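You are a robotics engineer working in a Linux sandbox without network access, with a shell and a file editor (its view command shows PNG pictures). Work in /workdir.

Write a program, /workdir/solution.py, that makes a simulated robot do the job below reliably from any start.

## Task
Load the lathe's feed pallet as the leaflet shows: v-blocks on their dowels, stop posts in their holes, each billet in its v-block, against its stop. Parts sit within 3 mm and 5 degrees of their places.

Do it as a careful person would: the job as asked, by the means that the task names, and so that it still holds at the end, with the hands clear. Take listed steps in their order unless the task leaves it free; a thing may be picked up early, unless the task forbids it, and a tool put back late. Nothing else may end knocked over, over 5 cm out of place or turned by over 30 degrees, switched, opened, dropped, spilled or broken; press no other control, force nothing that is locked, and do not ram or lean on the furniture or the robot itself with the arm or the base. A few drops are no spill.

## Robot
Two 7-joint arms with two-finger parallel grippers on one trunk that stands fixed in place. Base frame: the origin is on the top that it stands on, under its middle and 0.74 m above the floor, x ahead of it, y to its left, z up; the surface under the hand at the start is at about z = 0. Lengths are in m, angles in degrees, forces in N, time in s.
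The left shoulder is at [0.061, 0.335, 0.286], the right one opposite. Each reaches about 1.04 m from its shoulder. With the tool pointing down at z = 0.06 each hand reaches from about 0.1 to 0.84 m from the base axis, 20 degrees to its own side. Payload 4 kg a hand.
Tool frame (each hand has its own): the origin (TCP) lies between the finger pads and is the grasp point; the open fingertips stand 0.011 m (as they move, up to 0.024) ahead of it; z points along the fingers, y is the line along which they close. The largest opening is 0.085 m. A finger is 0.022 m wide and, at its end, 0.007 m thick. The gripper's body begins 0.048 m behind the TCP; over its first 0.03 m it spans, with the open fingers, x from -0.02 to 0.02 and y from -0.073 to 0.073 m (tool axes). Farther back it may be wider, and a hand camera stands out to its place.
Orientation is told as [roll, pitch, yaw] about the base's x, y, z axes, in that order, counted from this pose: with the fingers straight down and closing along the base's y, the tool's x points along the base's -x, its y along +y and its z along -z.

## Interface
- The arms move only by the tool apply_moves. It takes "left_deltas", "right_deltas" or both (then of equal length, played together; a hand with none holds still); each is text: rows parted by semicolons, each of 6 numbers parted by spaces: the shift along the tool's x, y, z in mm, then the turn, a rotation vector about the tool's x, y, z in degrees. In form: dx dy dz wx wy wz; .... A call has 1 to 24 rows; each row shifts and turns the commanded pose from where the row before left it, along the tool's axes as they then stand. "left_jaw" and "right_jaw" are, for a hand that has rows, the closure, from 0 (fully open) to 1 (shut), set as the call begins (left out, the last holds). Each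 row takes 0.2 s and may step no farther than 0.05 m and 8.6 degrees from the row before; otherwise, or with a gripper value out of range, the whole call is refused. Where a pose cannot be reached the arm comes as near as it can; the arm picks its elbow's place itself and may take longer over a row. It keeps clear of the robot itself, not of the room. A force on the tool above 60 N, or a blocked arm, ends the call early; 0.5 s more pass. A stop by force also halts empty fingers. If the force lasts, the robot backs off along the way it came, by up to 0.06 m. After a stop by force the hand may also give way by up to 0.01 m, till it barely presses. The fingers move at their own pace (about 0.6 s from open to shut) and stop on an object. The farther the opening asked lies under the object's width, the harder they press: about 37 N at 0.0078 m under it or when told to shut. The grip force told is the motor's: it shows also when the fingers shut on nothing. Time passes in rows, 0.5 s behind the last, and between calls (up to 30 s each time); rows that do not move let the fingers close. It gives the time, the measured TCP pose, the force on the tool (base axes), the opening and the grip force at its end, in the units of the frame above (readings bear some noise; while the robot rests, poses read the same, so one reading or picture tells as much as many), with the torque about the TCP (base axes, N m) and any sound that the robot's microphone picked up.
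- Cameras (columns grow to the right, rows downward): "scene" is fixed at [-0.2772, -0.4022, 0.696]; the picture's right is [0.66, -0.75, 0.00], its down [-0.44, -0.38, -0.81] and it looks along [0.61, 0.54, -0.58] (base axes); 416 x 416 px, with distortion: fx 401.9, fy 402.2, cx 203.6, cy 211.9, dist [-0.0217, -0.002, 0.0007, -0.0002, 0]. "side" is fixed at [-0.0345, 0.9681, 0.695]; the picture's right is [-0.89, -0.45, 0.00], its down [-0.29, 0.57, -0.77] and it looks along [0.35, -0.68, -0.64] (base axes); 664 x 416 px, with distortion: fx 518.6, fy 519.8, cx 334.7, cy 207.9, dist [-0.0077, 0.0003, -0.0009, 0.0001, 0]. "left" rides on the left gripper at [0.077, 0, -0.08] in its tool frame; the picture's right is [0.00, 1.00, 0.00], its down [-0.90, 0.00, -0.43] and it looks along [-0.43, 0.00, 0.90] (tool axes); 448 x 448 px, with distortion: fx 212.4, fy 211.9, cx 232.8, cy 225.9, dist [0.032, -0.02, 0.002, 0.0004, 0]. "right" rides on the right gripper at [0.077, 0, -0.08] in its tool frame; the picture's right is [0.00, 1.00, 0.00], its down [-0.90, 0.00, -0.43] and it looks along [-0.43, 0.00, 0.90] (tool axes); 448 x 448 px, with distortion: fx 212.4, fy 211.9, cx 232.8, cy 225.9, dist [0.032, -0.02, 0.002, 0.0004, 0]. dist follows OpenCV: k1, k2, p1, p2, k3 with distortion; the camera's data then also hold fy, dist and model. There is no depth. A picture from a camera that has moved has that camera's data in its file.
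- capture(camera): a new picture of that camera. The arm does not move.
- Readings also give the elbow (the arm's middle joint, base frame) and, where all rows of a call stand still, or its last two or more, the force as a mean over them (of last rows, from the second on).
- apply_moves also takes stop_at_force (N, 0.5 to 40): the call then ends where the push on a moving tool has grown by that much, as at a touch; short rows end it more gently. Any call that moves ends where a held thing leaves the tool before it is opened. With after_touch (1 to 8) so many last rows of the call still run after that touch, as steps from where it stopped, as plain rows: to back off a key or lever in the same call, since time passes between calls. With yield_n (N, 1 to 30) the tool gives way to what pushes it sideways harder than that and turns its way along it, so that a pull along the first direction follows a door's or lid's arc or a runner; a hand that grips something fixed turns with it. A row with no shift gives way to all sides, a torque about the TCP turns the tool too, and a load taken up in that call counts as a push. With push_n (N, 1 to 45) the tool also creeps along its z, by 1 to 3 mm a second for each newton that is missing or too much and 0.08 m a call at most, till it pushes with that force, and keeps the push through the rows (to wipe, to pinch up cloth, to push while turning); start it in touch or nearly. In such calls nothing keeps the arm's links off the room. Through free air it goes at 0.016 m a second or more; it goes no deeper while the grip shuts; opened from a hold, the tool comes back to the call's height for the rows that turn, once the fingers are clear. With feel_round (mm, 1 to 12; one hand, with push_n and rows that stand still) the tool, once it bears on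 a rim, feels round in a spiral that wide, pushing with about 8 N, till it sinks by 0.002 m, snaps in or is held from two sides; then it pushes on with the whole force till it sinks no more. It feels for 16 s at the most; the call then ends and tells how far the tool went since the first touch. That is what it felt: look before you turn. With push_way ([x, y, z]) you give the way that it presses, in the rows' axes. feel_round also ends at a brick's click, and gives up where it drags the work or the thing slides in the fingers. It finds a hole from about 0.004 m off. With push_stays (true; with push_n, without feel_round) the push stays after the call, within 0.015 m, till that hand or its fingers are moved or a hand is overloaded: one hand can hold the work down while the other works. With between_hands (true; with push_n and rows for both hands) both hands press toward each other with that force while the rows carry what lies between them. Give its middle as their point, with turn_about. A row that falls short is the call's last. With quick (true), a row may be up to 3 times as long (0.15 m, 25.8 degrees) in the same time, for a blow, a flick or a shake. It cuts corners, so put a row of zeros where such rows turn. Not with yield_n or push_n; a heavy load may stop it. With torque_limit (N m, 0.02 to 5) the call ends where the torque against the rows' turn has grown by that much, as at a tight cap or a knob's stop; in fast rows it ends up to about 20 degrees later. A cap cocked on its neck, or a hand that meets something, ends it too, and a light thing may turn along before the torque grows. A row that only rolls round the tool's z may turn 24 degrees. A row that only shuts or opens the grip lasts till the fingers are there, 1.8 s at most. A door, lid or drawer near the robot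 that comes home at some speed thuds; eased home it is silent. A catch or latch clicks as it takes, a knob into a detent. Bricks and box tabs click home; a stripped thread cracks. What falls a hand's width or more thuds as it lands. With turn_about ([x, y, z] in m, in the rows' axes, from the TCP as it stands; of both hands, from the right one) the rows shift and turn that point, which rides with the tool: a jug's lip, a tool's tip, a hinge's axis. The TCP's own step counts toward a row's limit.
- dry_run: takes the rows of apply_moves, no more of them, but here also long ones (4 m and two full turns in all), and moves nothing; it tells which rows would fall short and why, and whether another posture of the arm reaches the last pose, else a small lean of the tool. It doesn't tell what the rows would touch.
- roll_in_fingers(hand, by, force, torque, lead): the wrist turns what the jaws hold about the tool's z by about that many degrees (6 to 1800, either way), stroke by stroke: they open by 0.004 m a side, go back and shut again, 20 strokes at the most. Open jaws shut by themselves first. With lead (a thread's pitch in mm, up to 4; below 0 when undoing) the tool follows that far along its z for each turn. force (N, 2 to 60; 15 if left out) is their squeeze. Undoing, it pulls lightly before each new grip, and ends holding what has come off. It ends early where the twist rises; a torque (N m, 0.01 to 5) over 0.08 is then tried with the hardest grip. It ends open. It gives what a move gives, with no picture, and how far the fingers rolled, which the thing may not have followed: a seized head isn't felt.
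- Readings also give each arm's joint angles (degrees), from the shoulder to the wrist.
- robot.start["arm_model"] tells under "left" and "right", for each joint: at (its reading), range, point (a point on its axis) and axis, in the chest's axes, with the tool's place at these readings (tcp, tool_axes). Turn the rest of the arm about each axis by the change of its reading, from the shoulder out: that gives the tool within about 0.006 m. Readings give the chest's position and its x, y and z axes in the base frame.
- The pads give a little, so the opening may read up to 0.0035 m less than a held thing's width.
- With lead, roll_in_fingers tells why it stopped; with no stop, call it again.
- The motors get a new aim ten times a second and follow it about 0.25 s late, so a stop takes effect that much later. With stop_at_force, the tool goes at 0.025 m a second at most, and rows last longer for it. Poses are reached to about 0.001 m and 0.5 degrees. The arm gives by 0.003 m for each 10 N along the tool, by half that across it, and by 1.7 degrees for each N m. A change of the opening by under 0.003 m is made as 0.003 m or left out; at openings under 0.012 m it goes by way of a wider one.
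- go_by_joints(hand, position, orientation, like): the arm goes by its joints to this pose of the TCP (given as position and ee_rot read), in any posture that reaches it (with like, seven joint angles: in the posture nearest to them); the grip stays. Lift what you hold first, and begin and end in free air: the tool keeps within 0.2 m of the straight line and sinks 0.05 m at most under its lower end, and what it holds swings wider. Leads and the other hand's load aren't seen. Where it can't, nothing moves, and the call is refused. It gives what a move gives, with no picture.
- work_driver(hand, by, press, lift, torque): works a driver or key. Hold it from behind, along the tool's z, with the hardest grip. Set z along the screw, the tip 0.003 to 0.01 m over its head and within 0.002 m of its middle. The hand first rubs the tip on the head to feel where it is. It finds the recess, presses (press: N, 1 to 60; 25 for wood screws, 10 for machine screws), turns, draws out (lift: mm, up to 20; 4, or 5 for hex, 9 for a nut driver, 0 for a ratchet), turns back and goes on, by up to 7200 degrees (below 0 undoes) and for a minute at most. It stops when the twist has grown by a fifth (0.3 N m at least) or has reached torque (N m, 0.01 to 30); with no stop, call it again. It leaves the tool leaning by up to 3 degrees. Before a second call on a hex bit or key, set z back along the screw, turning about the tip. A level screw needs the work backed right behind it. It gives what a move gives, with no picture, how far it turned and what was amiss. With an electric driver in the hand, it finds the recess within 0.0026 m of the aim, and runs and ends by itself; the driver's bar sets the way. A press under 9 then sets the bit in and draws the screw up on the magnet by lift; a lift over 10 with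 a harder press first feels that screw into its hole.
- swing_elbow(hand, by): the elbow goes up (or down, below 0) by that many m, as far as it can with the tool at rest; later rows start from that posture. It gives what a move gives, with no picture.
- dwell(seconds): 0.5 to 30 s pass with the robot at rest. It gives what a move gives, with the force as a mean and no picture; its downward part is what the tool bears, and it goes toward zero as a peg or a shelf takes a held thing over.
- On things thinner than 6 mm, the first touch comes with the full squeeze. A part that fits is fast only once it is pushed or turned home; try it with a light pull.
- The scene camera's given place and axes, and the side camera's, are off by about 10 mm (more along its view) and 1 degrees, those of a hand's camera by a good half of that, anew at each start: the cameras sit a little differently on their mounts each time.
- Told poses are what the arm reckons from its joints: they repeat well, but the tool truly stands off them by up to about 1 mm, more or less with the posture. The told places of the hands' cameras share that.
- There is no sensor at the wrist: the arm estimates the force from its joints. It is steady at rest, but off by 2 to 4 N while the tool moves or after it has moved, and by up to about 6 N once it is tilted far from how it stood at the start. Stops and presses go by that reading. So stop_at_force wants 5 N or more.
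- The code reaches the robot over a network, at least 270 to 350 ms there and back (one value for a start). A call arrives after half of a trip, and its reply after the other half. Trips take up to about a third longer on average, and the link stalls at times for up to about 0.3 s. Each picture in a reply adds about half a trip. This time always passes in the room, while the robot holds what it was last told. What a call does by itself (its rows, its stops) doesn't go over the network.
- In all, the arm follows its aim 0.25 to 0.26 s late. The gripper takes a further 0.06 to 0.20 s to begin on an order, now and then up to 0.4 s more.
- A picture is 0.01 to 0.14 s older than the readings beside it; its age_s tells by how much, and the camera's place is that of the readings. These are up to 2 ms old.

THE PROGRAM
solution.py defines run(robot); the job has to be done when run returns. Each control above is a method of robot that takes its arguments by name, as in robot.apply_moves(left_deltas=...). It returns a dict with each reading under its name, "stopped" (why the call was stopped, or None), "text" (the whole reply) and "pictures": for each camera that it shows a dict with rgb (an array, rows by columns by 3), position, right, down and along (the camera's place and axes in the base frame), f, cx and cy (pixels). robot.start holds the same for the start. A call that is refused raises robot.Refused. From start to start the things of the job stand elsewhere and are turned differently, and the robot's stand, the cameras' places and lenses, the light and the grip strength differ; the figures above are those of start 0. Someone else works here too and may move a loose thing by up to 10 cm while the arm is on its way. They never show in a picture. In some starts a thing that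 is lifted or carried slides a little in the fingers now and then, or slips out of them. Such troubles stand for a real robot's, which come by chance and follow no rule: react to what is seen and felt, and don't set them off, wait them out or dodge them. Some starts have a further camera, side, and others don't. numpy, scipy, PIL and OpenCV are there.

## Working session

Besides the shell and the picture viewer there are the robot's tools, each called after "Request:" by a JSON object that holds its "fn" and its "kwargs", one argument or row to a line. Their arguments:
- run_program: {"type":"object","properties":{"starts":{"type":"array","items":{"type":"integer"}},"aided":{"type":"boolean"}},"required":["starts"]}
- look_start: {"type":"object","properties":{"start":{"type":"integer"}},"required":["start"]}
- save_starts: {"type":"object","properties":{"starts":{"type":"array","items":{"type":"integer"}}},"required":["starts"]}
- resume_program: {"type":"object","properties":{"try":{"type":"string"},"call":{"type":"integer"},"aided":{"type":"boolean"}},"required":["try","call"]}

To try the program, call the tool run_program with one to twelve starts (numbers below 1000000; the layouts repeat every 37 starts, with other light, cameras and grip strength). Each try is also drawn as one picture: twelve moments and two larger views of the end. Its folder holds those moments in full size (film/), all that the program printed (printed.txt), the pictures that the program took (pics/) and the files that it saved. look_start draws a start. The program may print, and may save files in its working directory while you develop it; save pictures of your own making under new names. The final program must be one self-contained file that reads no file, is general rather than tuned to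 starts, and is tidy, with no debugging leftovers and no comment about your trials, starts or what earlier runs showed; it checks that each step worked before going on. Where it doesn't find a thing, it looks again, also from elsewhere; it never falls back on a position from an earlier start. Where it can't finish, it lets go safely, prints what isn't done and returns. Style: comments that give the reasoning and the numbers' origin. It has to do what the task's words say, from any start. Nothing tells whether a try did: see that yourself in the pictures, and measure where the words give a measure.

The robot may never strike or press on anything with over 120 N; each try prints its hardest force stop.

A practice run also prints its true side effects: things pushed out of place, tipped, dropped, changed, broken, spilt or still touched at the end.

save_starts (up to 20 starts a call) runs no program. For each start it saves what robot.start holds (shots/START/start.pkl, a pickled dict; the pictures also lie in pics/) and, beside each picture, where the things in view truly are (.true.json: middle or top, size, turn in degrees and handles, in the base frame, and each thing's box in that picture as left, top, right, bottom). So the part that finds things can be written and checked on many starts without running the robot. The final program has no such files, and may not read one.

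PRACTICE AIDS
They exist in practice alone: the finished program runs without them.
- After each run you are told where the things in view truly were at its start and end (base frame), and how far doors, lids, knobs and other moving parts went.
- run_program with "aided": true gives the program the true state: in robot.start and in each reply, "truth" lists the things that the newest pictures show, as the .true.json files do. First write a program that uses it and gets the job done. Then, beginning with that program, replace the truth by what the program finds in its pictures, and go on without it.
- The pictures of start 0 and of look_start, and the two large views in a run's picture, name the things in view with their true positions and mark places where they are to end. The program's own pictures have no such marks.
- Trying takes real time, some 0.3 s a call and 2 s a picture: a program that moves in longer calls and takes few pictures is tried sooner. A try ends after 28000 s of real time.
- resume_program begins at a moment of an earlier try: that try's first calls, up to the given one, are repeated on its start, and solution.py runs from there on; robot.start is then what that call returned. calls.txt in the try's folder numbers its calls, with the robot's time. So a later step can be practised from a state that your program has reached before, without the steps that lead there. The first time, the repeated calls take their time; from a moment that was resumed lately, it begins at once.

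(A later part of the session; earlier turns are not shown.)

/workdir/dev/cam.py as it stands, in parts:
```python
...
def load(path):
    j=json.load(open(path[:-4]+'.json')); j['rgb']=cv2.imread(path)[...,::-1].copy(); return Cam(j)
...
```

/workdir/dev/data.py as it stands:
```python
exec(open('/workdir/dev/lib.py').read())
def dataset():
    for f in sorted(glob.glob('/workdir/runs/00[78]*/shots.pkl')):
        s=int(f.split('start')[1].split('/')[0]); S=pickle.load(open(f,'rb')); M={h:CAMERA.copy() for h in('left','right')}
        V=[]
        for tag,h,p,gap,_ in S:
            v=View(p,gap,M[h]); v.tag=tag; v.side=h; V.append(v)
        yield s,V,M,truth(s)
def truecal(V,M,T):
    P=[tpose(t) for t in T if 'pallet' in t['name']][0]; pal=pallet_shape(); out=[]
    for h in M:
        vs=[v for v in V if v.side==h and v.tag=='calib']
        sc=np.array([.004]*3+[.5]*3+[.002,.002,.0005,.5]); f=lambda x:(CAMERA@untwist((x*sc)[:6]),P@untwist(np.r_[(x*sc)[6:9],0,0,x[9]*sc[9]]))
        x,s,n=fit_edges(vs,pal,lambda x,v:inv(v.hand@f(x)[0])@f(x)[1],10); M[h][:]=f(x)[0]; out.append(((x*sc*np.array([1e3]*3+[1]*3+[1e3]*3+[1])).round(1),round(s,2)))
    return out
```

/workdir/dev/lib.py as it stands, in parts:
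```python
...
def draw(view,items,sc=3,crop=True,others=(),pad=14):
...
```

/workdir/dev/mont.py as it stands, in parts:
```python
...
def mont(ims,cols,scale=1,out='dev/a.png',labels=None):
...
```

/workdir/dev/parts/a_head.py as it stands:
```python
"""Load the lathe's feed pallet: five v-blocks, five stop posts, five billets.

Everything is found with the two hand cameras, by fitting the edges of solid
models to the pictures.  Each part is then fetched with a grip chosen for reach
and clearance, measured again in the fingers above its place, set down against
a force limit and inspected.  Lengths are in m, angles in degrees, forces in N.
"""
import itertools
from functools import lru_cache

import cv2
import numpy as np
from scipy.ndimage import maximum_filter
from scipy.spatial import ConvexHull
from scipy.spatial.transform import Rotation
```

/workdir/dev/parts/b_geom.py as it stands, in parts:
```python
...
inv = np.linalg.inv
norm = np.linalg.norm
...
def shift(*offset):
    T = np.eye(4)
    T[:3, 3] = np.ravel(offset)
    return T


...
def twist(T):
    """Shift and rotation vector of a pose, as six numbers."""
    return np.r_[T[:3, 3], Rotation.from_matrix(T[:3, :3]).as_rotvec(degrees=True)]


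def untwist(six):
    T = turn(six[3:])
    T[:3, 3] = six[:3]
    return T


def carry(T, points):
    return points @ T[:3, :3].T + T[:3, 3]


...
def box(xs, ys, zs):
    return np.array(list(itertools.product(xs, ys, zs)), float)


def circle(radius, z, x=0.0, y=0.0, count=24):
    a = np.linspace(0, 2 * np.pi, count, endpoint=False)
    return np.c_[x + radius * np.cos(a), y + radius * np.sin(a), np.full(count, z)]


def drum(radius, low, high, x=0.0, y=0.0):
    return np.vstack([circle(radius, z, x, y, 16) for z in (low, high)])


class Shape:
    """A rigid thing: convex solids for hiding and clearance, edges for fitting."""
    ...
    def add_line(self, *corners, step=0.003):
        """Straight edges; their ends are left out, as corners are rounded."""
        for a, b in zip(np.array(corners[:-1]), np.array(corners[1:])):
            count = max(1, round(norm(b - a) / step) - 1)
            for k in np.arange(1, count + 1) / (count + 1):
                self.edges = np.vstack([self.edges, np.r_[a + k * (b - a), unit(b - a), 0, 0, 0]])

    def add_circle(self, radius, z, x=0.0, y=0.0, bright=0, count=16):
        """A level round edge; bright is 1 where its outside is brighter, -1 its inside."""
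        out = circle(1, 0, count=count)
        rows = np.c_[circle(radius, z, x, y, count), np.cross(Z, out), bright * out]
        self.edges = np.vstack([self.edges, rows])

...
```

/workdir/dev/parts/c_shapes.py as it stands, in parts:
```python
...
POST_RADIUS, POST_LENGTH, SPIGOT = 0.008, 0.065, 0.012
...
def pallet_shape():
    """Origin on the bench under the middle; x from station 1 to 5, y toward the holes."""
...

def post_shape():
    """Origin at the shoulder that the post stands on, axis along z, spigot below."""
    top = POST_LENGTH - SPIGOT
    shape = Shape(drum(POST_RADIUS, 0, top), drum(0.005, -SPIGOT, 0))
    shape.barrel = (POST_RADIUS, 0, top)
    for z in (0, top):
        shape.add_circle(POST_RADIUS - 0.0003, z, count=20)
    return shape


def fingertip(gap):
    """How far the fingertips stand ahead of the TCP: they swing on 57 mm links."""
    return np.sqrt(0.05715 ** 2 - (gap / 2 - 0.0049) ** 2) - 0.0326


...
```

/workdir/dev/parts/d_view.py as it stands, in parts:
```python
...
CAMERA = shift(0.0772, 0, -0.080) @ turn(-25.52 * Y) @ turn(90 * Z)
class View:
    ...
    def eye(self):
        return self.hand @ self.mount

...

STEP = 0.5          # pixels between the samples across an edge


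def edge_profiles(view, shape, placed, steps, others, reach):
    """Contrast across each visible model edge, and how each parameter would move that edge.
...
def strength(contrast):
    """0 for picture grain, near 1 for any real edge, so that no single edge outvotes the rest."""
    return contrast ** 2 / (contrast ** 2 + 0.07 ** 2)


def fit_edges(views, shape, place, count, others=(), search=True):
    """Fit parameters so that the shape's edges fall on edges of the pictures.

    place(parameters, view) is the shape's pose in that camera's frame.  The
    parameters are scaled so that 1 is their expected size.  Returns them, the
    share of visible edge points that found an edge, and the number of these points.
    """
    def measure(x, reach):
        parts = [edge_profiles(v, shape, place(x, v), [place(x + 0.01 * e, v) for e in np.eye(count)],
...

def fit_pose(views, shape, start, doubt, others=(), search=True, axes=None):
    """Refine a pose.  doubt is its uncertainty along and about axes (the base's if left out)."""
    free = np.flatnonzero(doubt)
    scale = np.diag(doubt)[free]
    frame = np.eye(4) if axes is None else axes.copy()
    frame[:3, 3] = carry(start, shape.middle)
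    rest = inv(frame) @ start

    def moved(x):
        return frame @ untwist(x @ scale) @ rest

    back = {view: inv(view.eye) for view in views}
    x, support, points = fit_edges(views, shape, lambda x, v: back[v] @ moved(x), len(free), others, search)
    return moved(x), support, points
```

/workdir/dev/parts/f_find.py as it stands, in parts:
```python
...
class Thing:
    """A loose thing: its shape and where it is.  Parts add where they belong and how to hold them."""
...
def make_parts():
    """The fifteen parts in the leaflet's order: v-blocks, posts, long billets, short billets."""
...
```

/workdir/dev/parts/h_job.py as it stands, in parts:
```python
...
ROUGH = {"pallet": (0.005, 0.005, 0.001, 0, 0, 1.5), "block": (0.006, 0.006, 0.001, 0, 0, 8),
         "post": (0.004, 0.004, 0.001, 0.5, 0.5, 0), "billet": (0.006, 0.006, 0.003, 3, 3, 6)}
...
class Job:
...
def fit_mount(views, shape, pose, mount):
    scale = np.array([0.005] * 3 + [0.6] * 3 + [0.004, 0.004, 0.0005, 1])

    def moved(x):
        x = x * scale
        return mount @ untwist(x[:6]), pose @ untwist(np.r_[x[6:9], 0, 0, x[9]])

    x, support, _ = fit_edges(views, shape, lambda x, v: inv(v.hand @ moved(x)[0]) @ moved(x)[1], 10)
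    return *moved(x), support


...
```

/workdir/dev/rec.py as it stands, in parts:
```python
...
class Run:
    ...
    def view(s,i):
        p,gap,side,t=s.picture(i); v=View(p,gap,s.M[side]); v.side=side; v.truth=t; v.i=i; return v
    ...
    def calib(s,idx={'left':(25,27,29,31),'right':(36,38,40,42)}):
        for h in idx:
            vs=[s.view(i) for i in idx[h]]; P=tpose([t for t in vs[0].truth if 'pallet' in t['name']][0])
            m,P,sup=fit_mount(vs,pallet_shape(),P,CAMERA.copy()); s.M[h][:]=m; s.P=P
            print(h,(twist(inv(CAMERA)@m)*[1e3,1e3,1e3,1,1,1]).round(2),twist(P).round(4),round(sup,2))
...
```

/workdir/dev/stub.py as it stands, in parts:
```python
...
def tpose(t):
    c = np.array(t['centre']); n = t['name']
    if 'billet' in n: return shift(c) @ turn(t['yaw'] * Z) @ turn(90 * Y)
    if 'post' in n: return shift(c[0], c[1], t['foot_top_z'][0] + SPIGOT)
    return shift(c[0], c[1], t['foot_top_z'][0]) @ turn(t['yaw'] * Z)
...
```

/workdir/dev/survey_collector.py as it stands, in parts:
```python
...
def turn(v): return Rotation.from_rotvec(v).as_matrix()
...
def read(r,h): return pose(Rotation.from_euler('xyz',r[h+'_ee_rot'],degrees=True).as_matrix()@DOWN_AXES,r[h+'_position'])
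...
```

View /workdir/dev/a.png

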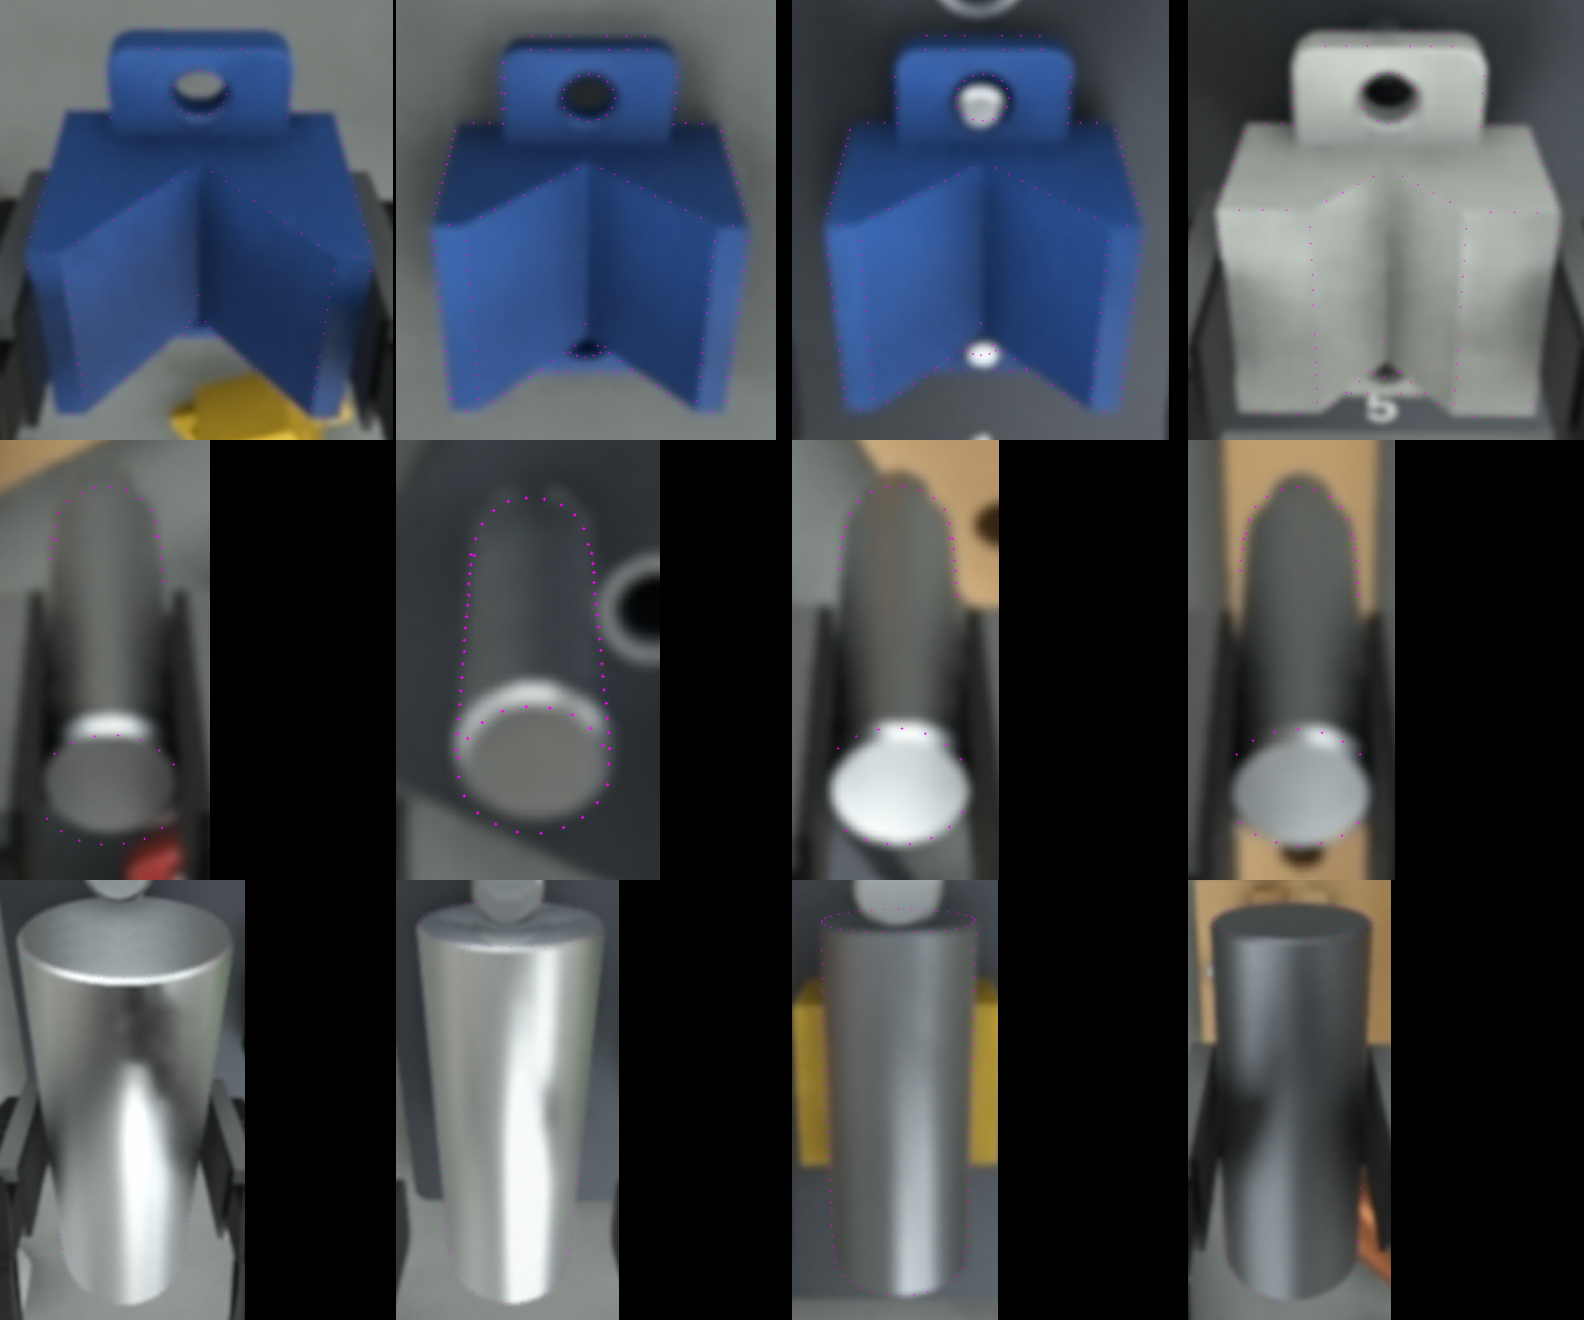

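```bash
cd /workdir && python3 - <<'EOF'
p='/workdir/dev/parts/c_shapes.py'; s=open(p).read()
a=s.index('def post_shape'); b=s.index('def fingertip')
s=s[:a]+'''def post_shape():
    """Origin at the shoulder that the post stands on, axis along z, spigot below, top chamfered by 1 mm."""
    top = POST_LENGTH - SPIGOT
    shape = Shape(np.vstack([drum(POST_RADIUS, 0, top - 0.001), circle(POST_RADIUS - 0.001, top, count=16)]),
                  drum(0.005, -SPIGOT, 0))
    shape.barrel = (POST_RADIUS, 0, top)
    for radius, z in ((POST_RADIUS - 0.001, top), (POST_RADIUS - 0.0002, 0), (0.0047, 0.0003 - SPIGOT)):
        shape.add_circle(radius, z, count=32)
    return shape


'''+s[b:]
open(p,'w').write(s)
p='/workdir/dev/parts/d_view.py'; s=open(p).read()
open('/workdir/dev/old_view.py','w').write(s)
a=s.index('def fit_edges'); b=s.index('def fit_pose')
s=s[:a]+'''def peaks(contrast):
    """Strength of the edges in each profile: 0 except where the contrast is greatest."""
    return np.where(contrast >= maximum_filter(contrast, (1, 3)), strength(contrast), 0)


def best_guesses(contrast, moves, x, spread):
    """The three best different steps from x: many random ones, each pulled onto its nearest edges."""
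    votes, rows = peaks(contrast).astype(np.float32), np.arange(len(contrast))
    offsets = STEP * (np.arange(votes.shape[1], dtype=np.float32) - votes.shape[1] // 2)
    tries = spread * np.random.default_rng(0).normal(size=(1500, len(x)))
    tries[0] = 0
    products = (moves[:, :, None] * moves[:, None]).reshape(len(moves), -1)
    for width, keep in ((max(2, offsets[-1] / 8), 150), (1.5, 60), (1.0, 30)):
        pulls = votes[:, None] * np.exp(-0.5 * ((offsets[:, None] - offsets) / width) ** 2)
        worth, nearest = pulls.max(2), offsets[pulls.argmax(2)]
        worth[:, [0, -1]] = 0
        for _ in range(3):
            index = np.clip(np.rint((tries @ moves.T - offsets[0]) / STEP), 0, len(offsets) - 1).astype(int)
            order = np.argsort(0.002 * ((x + tries) ** 2).sum(1) - worth[rows, index].mean(1))[:keep]
            weight, aim = worth[rows, index[order]] ** 2 / width ** 2, nearest[rows, index[order]]
            normal = (weight @ products).reshape(-1, len(x), len(x)) + np.eye(len(x))
            tries = np.linalg.solve(normal, ((weight * aim) @ moves - x)[..., None])[..., 0]
        shifts = tries @ moves.T
        twin = np.triu(cdist(shifts, shifts) < 0.7 * np.sqrt(len(moves)), 1).any(0)
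        tries = tries[~twin]
    return tries[:3]


def fit_edges(views, shape, place, count, others=(), search=True):
    """Fit parameters so that the shape's edges fall on edges of the pictures.

    place(parameters, view) is the shape's pose in that camera's frame.  The
    parameters are scaled so that 1 is their expected size.  Returns them and their
    support: the share of the visible edge points that found an edge, about 0.3 by chance.
    """
    def measure(x, reach):
        parts = [edge_profiles(v, shape, place(x, v), [place(x + 0.01 * e, v) for e in np.eye(count)],
                               others, reach) for v in views]
        return np.vstack([p[0] for p in parts]), np.vstack([p[1] for p in parts]) / 0.01

    def guesses(x, spread):
        moves = measure(x, 1)[1]
        if len(moves) < FEW:
            return []
        contrast, moves = measure(x, int(np.clip(2.5 * spread * np.median(norm(moves, axis=1)), 4, 30)))
        return list(x + best_guesses(contrast, moves, x, spread))

    def polish(x):
        for width in (1.2, 0.7, 0.5):
            contrast, moves = measure(x, 3)
            if len(moves) < FEW:
                return x, 0.0
            before, here, after = contrast[:, :-2], contrast[:, 1:-1], contrast[:, 2:]
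            offset = STEP * (np.arange(here.shape[1]) + 1
                             + (after - before) / np.maximum(2 * (2 * here - before - after), 1e-6)) - 3
            weight = peaks(contrast)[:, 1:-1]
            pick = (np.arange(len(here)), (weight / (1 + (offset / (2 * width)) ** 2)).argmax(1))
            offset, weight = np.clip(offset[pick], -4, 4), weight[pick]
            step = np.zeros(count)
            for _ in range(4):
                w = weight / (1 + ((offset - moves @ step) / width) ** 2) ** 2
                step = np.linalg.solve(moves.T @ (w[:, None] * moves) + np.eye(count), moves.T @ (w * offset) - x)
            x = x + step
        return x, np.mean(weight * np.exp(-((offset - moves @ step) / 1.3) ** 2))

    # The profiles hold only near where they were taken, so the search is repeated from its best result.
    fits = [polish(np.zeros(count))]
    for spread in (1.2, 0.5) if search else ():
        start = fits[0][0] if spread < 1 else np.zeros(count)
        fits += [polish(x) for x in guesses(start, spread)[:3 if spread > 1 else 1]]
        fits.sort(key=lambda fit: 0.002 * fit[0] @ fit[0] - fit[1])
    return fits[0]


'''+s[b:]
s=s.replace('''    x, support, points = fit_edges(views, shape, lambda x, v: back[v] @ moved(x), len(free), others, search)
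    return moved(x), support, points''','''    x, support = fit_edges(views, shape, lambda x, v: back[v] @ moved(x), len(free), others, search)
    return moved(x), support''')
s=s.replace('''STEP = 0.5          # pixels between the samples across an edge
''','''STEP = 0.5          # pixels between the samples across an edge
FEW = 15            # fewer visible edge points than this do not fix a pose
''')
open(p,'w').write(s)
p='/workdir/dev/parts/a_head.py'; s=open(p).read()
s=s.replace('from scipy.spatial import ConvexHull\n','from scipy.spatial import ConvexHull\nfrom scipy.spatial.distance import cdist\n')
open(p,'w').write(s)
p='/workdir/dev/parts/h_job.py'; s=open(p).read()
s=s.replace('x, support, _ = fit_edges','x, support = fit_edges')
open(p,'w').write(s)
EOF
sed -i 's/x,s,n=fit_edges/x,s=fit_edges/' dev/data.py
cat > dev/t_fit.py <<'EOF'
exec(open('/workdir/dev/rec.py').read())
R=Run('009'); R.calib()
SH={p.name:p for p in make_parts()}; SH['stop post']=SH['stop post 1']; SH['pallet plate']=Thing('pallet','pallet',pallet_shape())
def tp(t): return shift(t['centre'])@shift(0,0,SPIGOT-POST_LENGTH/2) if 'post' in t['name'] else tpose(t)
rng=np.random.default_rng(1); res={}
for i in R.caps[14::2]:
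    v=R.view(i); pt=carry(v.hand,np.array([0,0,.03])); ts=sorted(v.truth,key=lambda t:norm(np.array(t['centre'])-pt))
    for t in ts[:1]+[t for t in ts if 'pallet' in t['name'] and norm(np.array(t['centre'])-pt)<.17]:
        th=SH[t['name']]; T=tp(t); others=[(SH[o['name']].shape,tp(o)) for o in v.truth if o is not t]
        T0,s0=fit_pose([v],th.shape,T,(.001,.001,.001,1,1,1),others,search=False)
        for k in range(2):
            d=np.array(ROUGH[th.kind]); F=shift(carry(T,th.shape.middle)); Tp=F@untwist(d*rng.normal(size=6))@inv(F)@T
            t0=time.time(); T1,s=fit_pose([v],th.shape,Tp,d,others); dt=time.time()-t0
            e=norm(carry(T1,th.shape.middle)-carry(T0,th.shape.middle))*1e3
            res.setdefault(th.kind,[]).append((e,s0,s,dt))
            if e>2.5: print(i,t['name'],'e %.1f s0 %.2f s %.2f'%(e,s0,s))
for k,r in res.items():
    r=np.array(r); print(k,len(r),'bad',(r[:,0]>2.5).sum(),'med e %.2f'%np.median(r[:,0]),'sup',np.percentile(r[:,1],[0,10,50]).round(2),'t %.2f'%r[:,3].mean())
EOF
python3 dev/t_fit.py
```

```text
left [-1.16 -2.38 -3.52 -0.27 -0.41 -0.07] [ 3.07400e-01  6.26000e-02 -0.00000e+00  0.00000e+00  0.00000e+00
 -8.97654e+01] 0.81
right [ 6.37 -2.74  1.85  0.57 -0.16 -0.31] [ 3.07400e-01  6.39000e-02  0.00000e+00 -0.00000e+00 -0.00000e+00
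 -9.02931e+01] 0.84
326 stop post e 2.6 s0 0.69 s 0.62
518 steel billet e 3.1 s0 0.66 s 0.67
578 copper billet e 15.2 s0 0.78 s 0.40
block 36 bad 0 med e 0.25 sup [0.55 0.64 0.69] t 0.17
pallet 40 bad 0 med e 0.22 sup [0.56 0.68 0.79] t 0.16
post 34 bad 1 med e 0.61 sup [0.47 0.54 0.68] t 0.06
billet 28 bad 2 med e 0.63 sup [0.56 0.59 0.69] t 0.09
```

```bash
cd /workdir && cat > dev/t_fix.py <<'EOF'
exec(open('/workdir/dev/rec.py').read())
R=Run('009'); R.calib()
F=shift(.465,.1,0)
def rack_shape(L=.103,W=.015,H=.017):
    s=Shape(box((-W,W),(-L,L),(0,H)))
    for z in (0,H): s.add_line((-W,-L,z),(W,-L,z),(W,L,z),(-W,L,z),(-W,-L,z),step=.005)
    for k in range(-2,3): s.add_circle(.005,H,0,k*.044)
    return s
def leaf():
    c=[(0,-.21,0),(0,.21,0),(.157,.21,.252),(.157,-.21,.252),(0,-.21,0)]
    s=Shape(np.array(c[:4]+[(.157,.21,0),(.157,-.21,0)])); s.add_line(*c,step=.008); return s
vs=[R.view(i) for i in (6,8,11,25,27,36,38)]
T,s=fit_pose(vs,leaf(),F@shift(.097,.095,0),(.01,.04,.003,0,2,2)); print(twist(inv(F)@T).round(4),s)
ims=[draw(v,[(leaf(),T)],sc=2,crop=False) for v in vs[:2]]+[draw(R.view(49),[(leaf(),T)],sc=2,crop=False)]
for i in (558,603,580):
    ims.append(draw(R.view(i),[(rack_shape(),F)],sc=2,crop=False))
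mont(ims,3,.7)
EOF
python3 dev/t_fix.py
```

```text
left [-1.16 -2.38 -3.52 -0.27 -0.41 -0.07] [ 3.07400e-01  6.26000e-02 -0.00000e+00  0.00000e+00  0.00000e+00
 -8.97654e+01] 0.81
right [ 6.37 -2.74  1.85  0.57 -0.16 -0.31] [ 3.07400e-01  6.39000e-02  0.00000e+00 -0.00000e+00 -0.00000e+00
 -9.02931e+01] 0.84
[ 0.0944  0.0575  0.0042  0.      1.0108 -2.4196] 0.5621025634330039
```

View /workdir/dev/a.png

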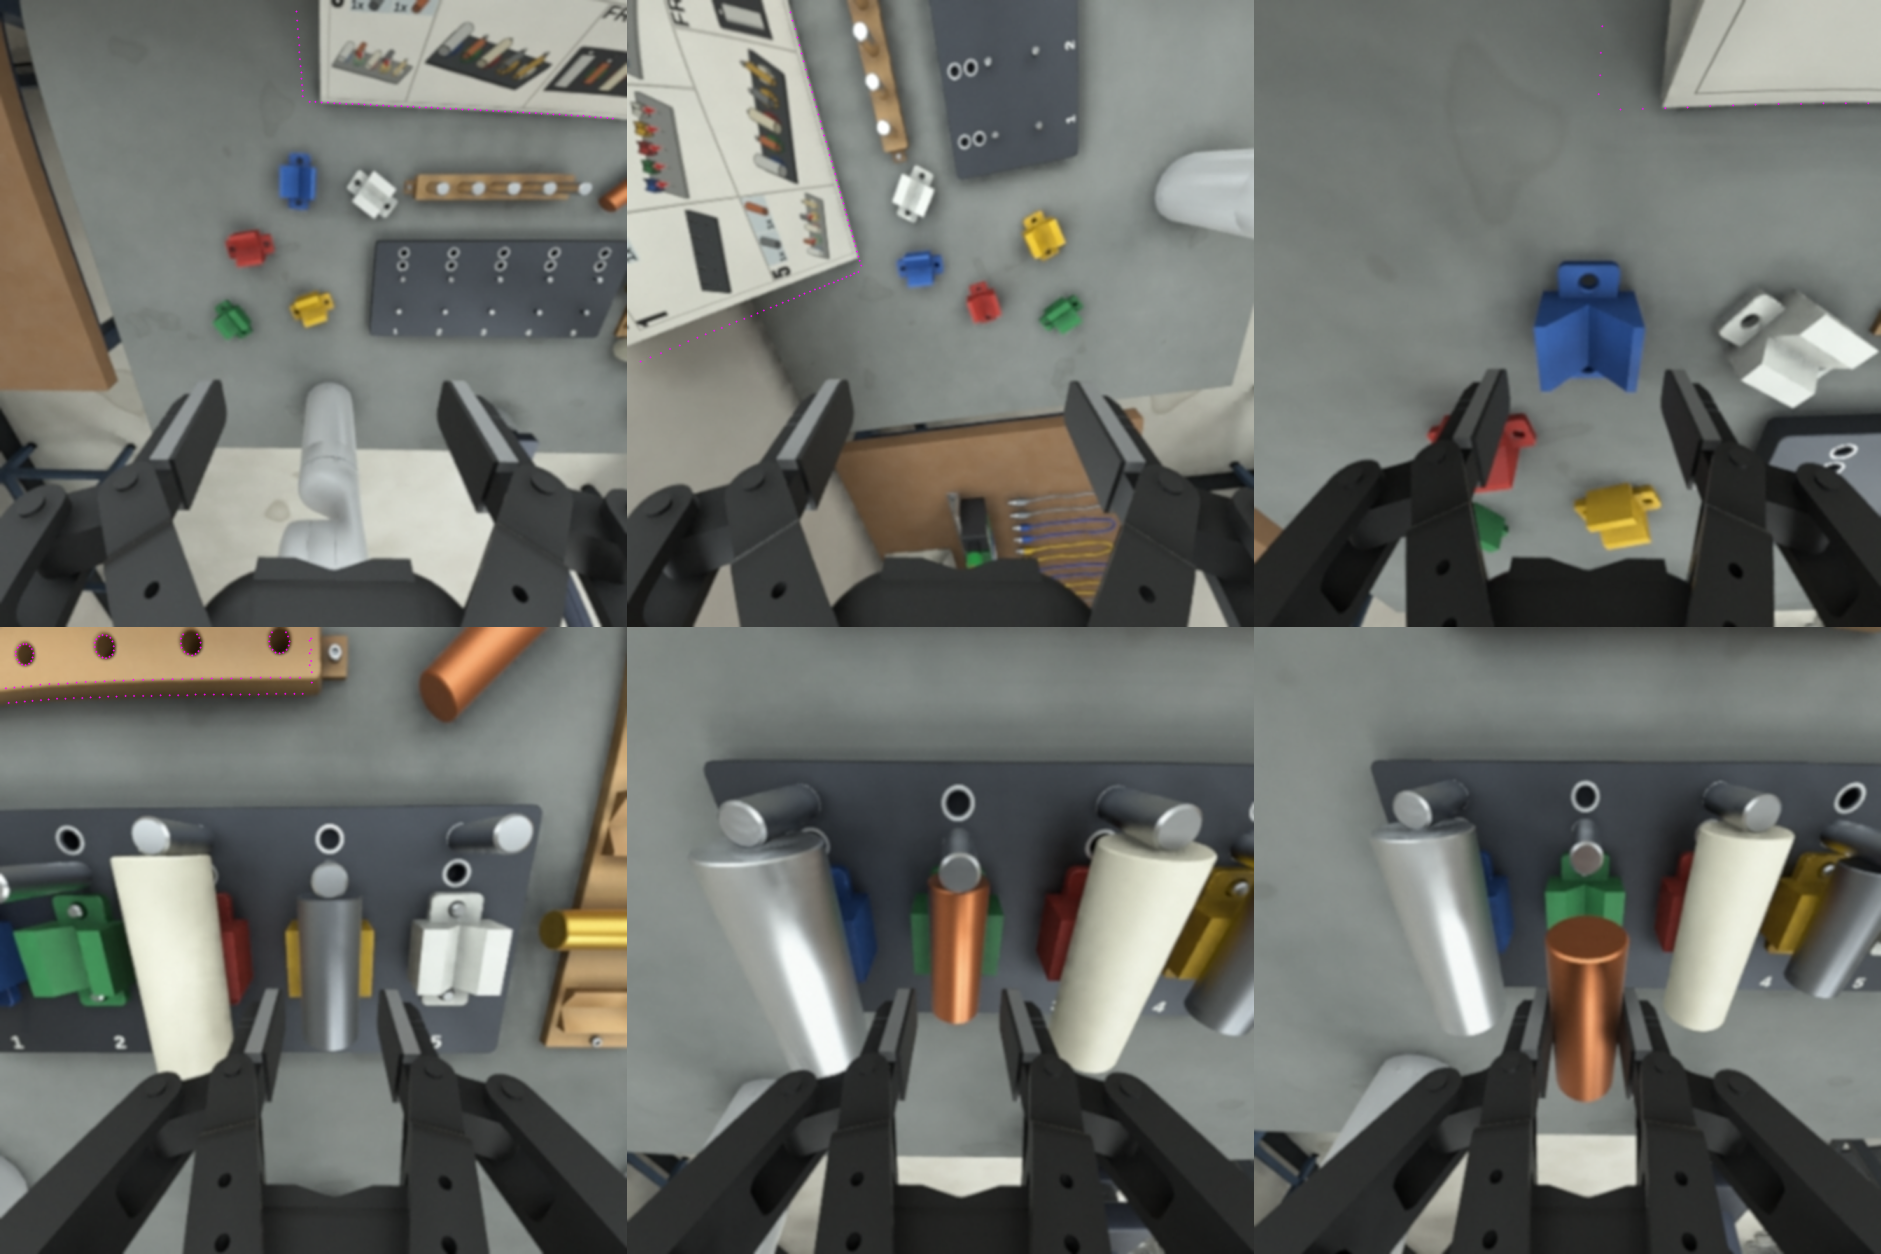

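```bash
cd /workdir && cat > dev/mkcal.py <<'EOF'
exec(open('/workdir/dev/data.py').read())
out={}; rng=np.random.default_rng(0)
for s,V,M,T in dataset():
    P=[tpose(t) for t in T if 'pallet' in t['name']][0]; r=[]
    for h in M:
        vs=[v for v in V if v.side==h and v.tag=='calib']; t0=time.time()
        m,P2,sup=fit_mount(vs,pallet_shape(),P@untwist(rng.normal(size=6)*[.004,.004,0,0,0,.7]),CAMERA.copy()); M[h][:]=m
        r.append('%s %.2f %s P%s %.0fs'%(h[0],sup,(twist(inv(CAMERA)@m)*[1e3,1e3,1e3,1,1,1]).round(1),(twist(inv(P)@P2)[[0,1,5]]*[1e3,1e3,1]).round(1),time.time()-t0))
    out[s]=M; print(s,*r,flush=True)
pickle.dump(out,open('/workdir/dev/cal.pkl','wb'))
EOF
python3 dev/mkcal.py
cat >> dev/data.py <<'EOF'
def calibrated(only=None):
    C=pickle.load(open('/workdir/dev/cal.pkl','rb'))
    for s,V,M,T in dataset():
        if only and s not in only: continue
        for h in M: M[h][:]=C[s][h]
        P=np.array([t['centre'] for t in T if 'post' in t['name']]); F=shift(P.mean(0)*[1,1,0])@turn((0 if np.ptp(P[:,0])<.05 else -90)*Z)
        yield s,V,T,F
EOF
python3 - <<'EOF'
exec(open('/workdir/dev/data.py').read())
for s,V,T,F in calibrated():
    r=[]
    for sg in (1,-1):
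        sh=Shape(np.array([(0,0,0),(0,-sg*.25,0),(.157,0,.252),(.157,-sg*.25,.252),(.157,0,.25),(.157,-sg*.25,.25)]))
        sh.add_line((0,-sg*.25,0),(0,0,0),(.157,0,.252),(.157,-sg*.25,.252),step=.008)
        P,sup=fit_pose([v for v in V],sh,F@shift(.097,.095+sg*.2,0.002),(.01,.04,.002,0,2,2)); D=twist(inv(F)@P)
        r.append(D); print(s,(D*[1e3,1e3,1e3,1,1,1]).round(1),round(sup,2),end=' | ')
    print('width %.0f'%(1e3*norm((r[0]-r[1])[:3])),flush=True)
EOF
```

```text
10 l 0.82 [ 0.5 -0.9 -0.6 -0.2 -0.4 -0.4] P[-0.9 -0.1 -0. ] 1s r 0.81 [-8.   2.8 -4.1 -0.   0.2  0.5] P[-0.6  0.   0.6] 1s
5 l 0.83 [ 1.3  0.4 -0.4  0.1 -0.6 -0.2] P[ 0.3  0.4 -0. ] 1s r 0.83 [ 1.1 -4.3  4.2 -1.1 -0.2 -0.1] P[-0.7  0.5  0.1] 1s
0 l 0.86 [ 1.2 -2.  -0.7  0.2  0.3 -0.1] P[ 0.4  0.1 -0.1] 0s r 0.80 [ 3.8 -0.4  5.3 -0.1 -0.1 -0.2] P[-0.1  1.2 -0.4] 0s
13 l 0.71 [ 3.6 -4.1  0.6 -0.1  0.1 -0.1] P[-0.6  1.2  0.9] 0s r 0.79 [-1.   1.  -6.  -0.1 -0.  -0.2] P[0.7 0.3 0.7] 1s
17 l 0.86 [ 0.2 -0.1 -1.7  0.   0.3 -0.2] P[-0.9  0.6 -0.4] 1s r 0.85 [  2.5   2.7 -11.   -0.6  -0.2   0.2] P[ 0.9 -0.1  0.1] 0s
23 l 0.82 [ 4.9 -4.5 10.2 -0.5 -0.3 -0.2] P[ 0.1 -0.1  0. ] 1s r 0.85 [ 7.1 -1.5  2.9 -0.1  0.3 -0.2] P[0.9 0.7 0. ] 0s
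24 l 0.85 [-0.8  3.5 -0.   0.2  0.7  0.1] P[0.6 1.  0.4] 0s r 0.81 [ 1.2  1.9  9.7  0.9 -0.5  0.2] P[-0.   0.6  0. ] 1s
26 l 0.85 [ 4.2 -1.2  3.6  0.2 -0.1 -0.4] P[-0.5  0.6  0.3] 0s r 0.85 [  0.8  -6.2 -11.8   0.1  -0.1  -0.2] P[ 0.2  0.9 -0. ] 0s
28 l 0.84 [ 2.7  2.   1.9 -0.5  0.1 -0.1] P[-2.4  0.7  0.3] 1s r 0.84 [ 1.5  2.9  3.4  0.2 -0.1 -0.1] P[-0.1  1.3  0.2] 1s
29 l 0.86 [-5.  -0.5  1.8 -0.1  0.4  0.3] P[-0.1  0.4  0.2] 1s r 0.83 [-3.2  6.3 -1.8  0.2 -0.2 -0. ] P[ 1.2 -0.2  1.1] 0s
30 l 0.82 [-6.6 -0.8 -4.   0.6 -0.2  0. ] P[-0.6  0.6 -0.5] 0s r 0.23 [ 2.1 -1.3  4.3  0.5  0.2 -0.1] P[-5.1  2.3 -0.2] 1s
32 l 0.83 [ 1.7  3.2  4.1  0.3  0.3 -0.2] P[-0.5  0.8 -0.2] 1s r 0.85 [ 1.3 -0.2  5.  -0.3  0.2  0.2] P[-0.3  0.8  0.4] 0s
35 l 0.83 [ 2.2 -3.3  8.7  0.2 -0.  -0.5] P[ 0.2  0.6 -0.3] 1s r 0.84 [ 2.6  6.9 -1.3 -0.3  0.3  0.6] P[ 0.3 -0.3 -0.2] 1s
7 l 0.86 [-1.   0.9 -6.8  0.2 -0.2 -0. ] P[ 1.4 -0.1 -0.1] 1s r 0.85 [-4.  -0.3 -8.3 -0.2 -0.1  0.2] P[-0.6  0.  -0.5] 1s
10 [ 68.1 313.4   5.4   0.    1.6   1.8] 0.73 | 10 [  80.6 -108.8    5.8    0.    -1.9    1.7] 0.74 | width 422
5 [ 91.9 288.4   6.5   0.3  -0.   -0.5] 0.72 | 5 [  87.8 -135.     4.4   -0.4    0.    -0.6] 0.66 | width 423
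0 [ 90.8 311.3   2.3   0.   -1.6   1. ] 0.76 | 0 [  97.3 -111.6    5.7    0.    -0.5    1. ] 0.78 | width 423
13 [ 92.5 281.2   5.7   0.   -0.8   0.8] 0.8 | 13 [  97.6 -139.7    5.7    0.    -1.1    0.5] 0.78 | width 421
17 [110.1 292.7   1.6   0.   -0.5  -0.3] 0.45 | 17 [ 106.8 -104.1    5.3    0.     1.2   -0.3] 0.63 | width 397
23 [ 78.5 266.5   5.2   0.   -1.5  -3.5] 0.8 | 23 [ 57.9 -64.    5.5   0.    2.5  -3.6] 0.62 | width 331
24 [ 85.9 280.7   6.1   0.    2.1   0.6] 0.28 | 24 [  93.5 -145.6    5.1    0.    -0.     1.3] 0.6 | width 426
26 [106.4 271.9   5.8   0.    1.5   0.3] 0.47 | 26 [ 1.085e+02 -1.023e+02  3.900e+00  0.000e+00 -1.000e-01  2.000e-01] 0.63 | width 374
28 [ 94.  251.9   4.7   0.    1.3   1.3] 0.52 | 28 [ 98.9 -94.    4.5   0.    1.2   0.3] 0.5 | width 346
29 [ 60.1 243.4   2.6   0.   -1.6   3.7] 0.8 | 29 [ 79.9 -87.7   4.8   0.    1.7   3.5] 0.58 | width 332
30 [100.7 258.    1.    0.   -0.5   0.5] 0.46 | 30 [103.4 -84.2   1.    0.   -3.2   0.4] 0.62 | width 342
32 [ 1.102e+02  2.753e+02 -2.000e+00  0.000e+00 -2.200e+00 -2.000e-01] 0.4 | 32 [ 106.4 -101.8    5.8    0.    -1.7   -0.2] 0.63 | width 377
35 [106.9 278.6   6.6   0.    2.1   0. ] 0.42 | 35 [ 1.081e+02 -1.053e+02  4.200e+00  0.000e+00 -3.000e-01  1.000e-01] 0.57 | width 384
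7 [1.063e+02 2.968e+02 2.600e+00 0.000e+00 2.000e-01 3.000e-01] 0.37 | 7 [ 107.5 -104.4    5.2    0.    -0.7    0.3] 0.6 | width 401
```

```bash
cd /workdir && python3 - <<'EOF'
exec(open('/workdir/dev/data.py').read())
S=pickle.load(open('runs/008_start30/shots.pkl','rb'))
for t,h,p,g,tr in S: print(t,h,[(x['centre'],x['yaw']) for x in tr if 'pallet' in x['name']])
ims=[]
for s,V,T,F in calibrated([23,28,30,26,5]):
    P=[tpose(t) for t in T if 'pallet' in t['name']][0]
    if s==30:
        for v in V: 
            if v.side=='right': v.mount=CAMERA
        ims=[draw(v,[(pallet_shape(),P)],sc=2,crop=False) for v in V if v.tag=='calib' and v.side=='right']+ims
    else: ims+=[draw(v,[],sc=2,crop=False) for v in (V[1],V[3])]
mont(ims,4,.5)
EOF
```

```text
survey left [([0.246, 0.2, 0.015], 92.0)]
survey left [([0.246, 0.2, 0.015], 92.0)]
survey left [([0.246, 0.2, 0.015], 92.0)]
survey left [([0.246, 0.2, 0.015], 92.0)]
calib left [([0.246, 0.2, 0.015], 92.0)]
calib left [([0.246, 0.2, 0.015], 92.0)]
calib left [([0.246, 0.2, 0.015], 92.0)]
calib left [([0.246, 0.2, 0.015], 92.0)]
survey right [([0.246, 0.2, 0.015], 92.0)]
survey right [([0.246, 0.2, 0.015], 92.0)]
survey right [([0.246, 0.2, 0.015], 92.0)]
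survey right [([0.246, 0.2, 0.015], 92.0)]
calib right [([0.246, 0.2, 0.015], 92.0)]
calib right [([0.246, 0.2, 0.015], 92.0)]
calib right [([0.246, 0.2, 0.015], 92.0)]
calib right [([0.246, 0.2, 0.015], 92.0)]
```

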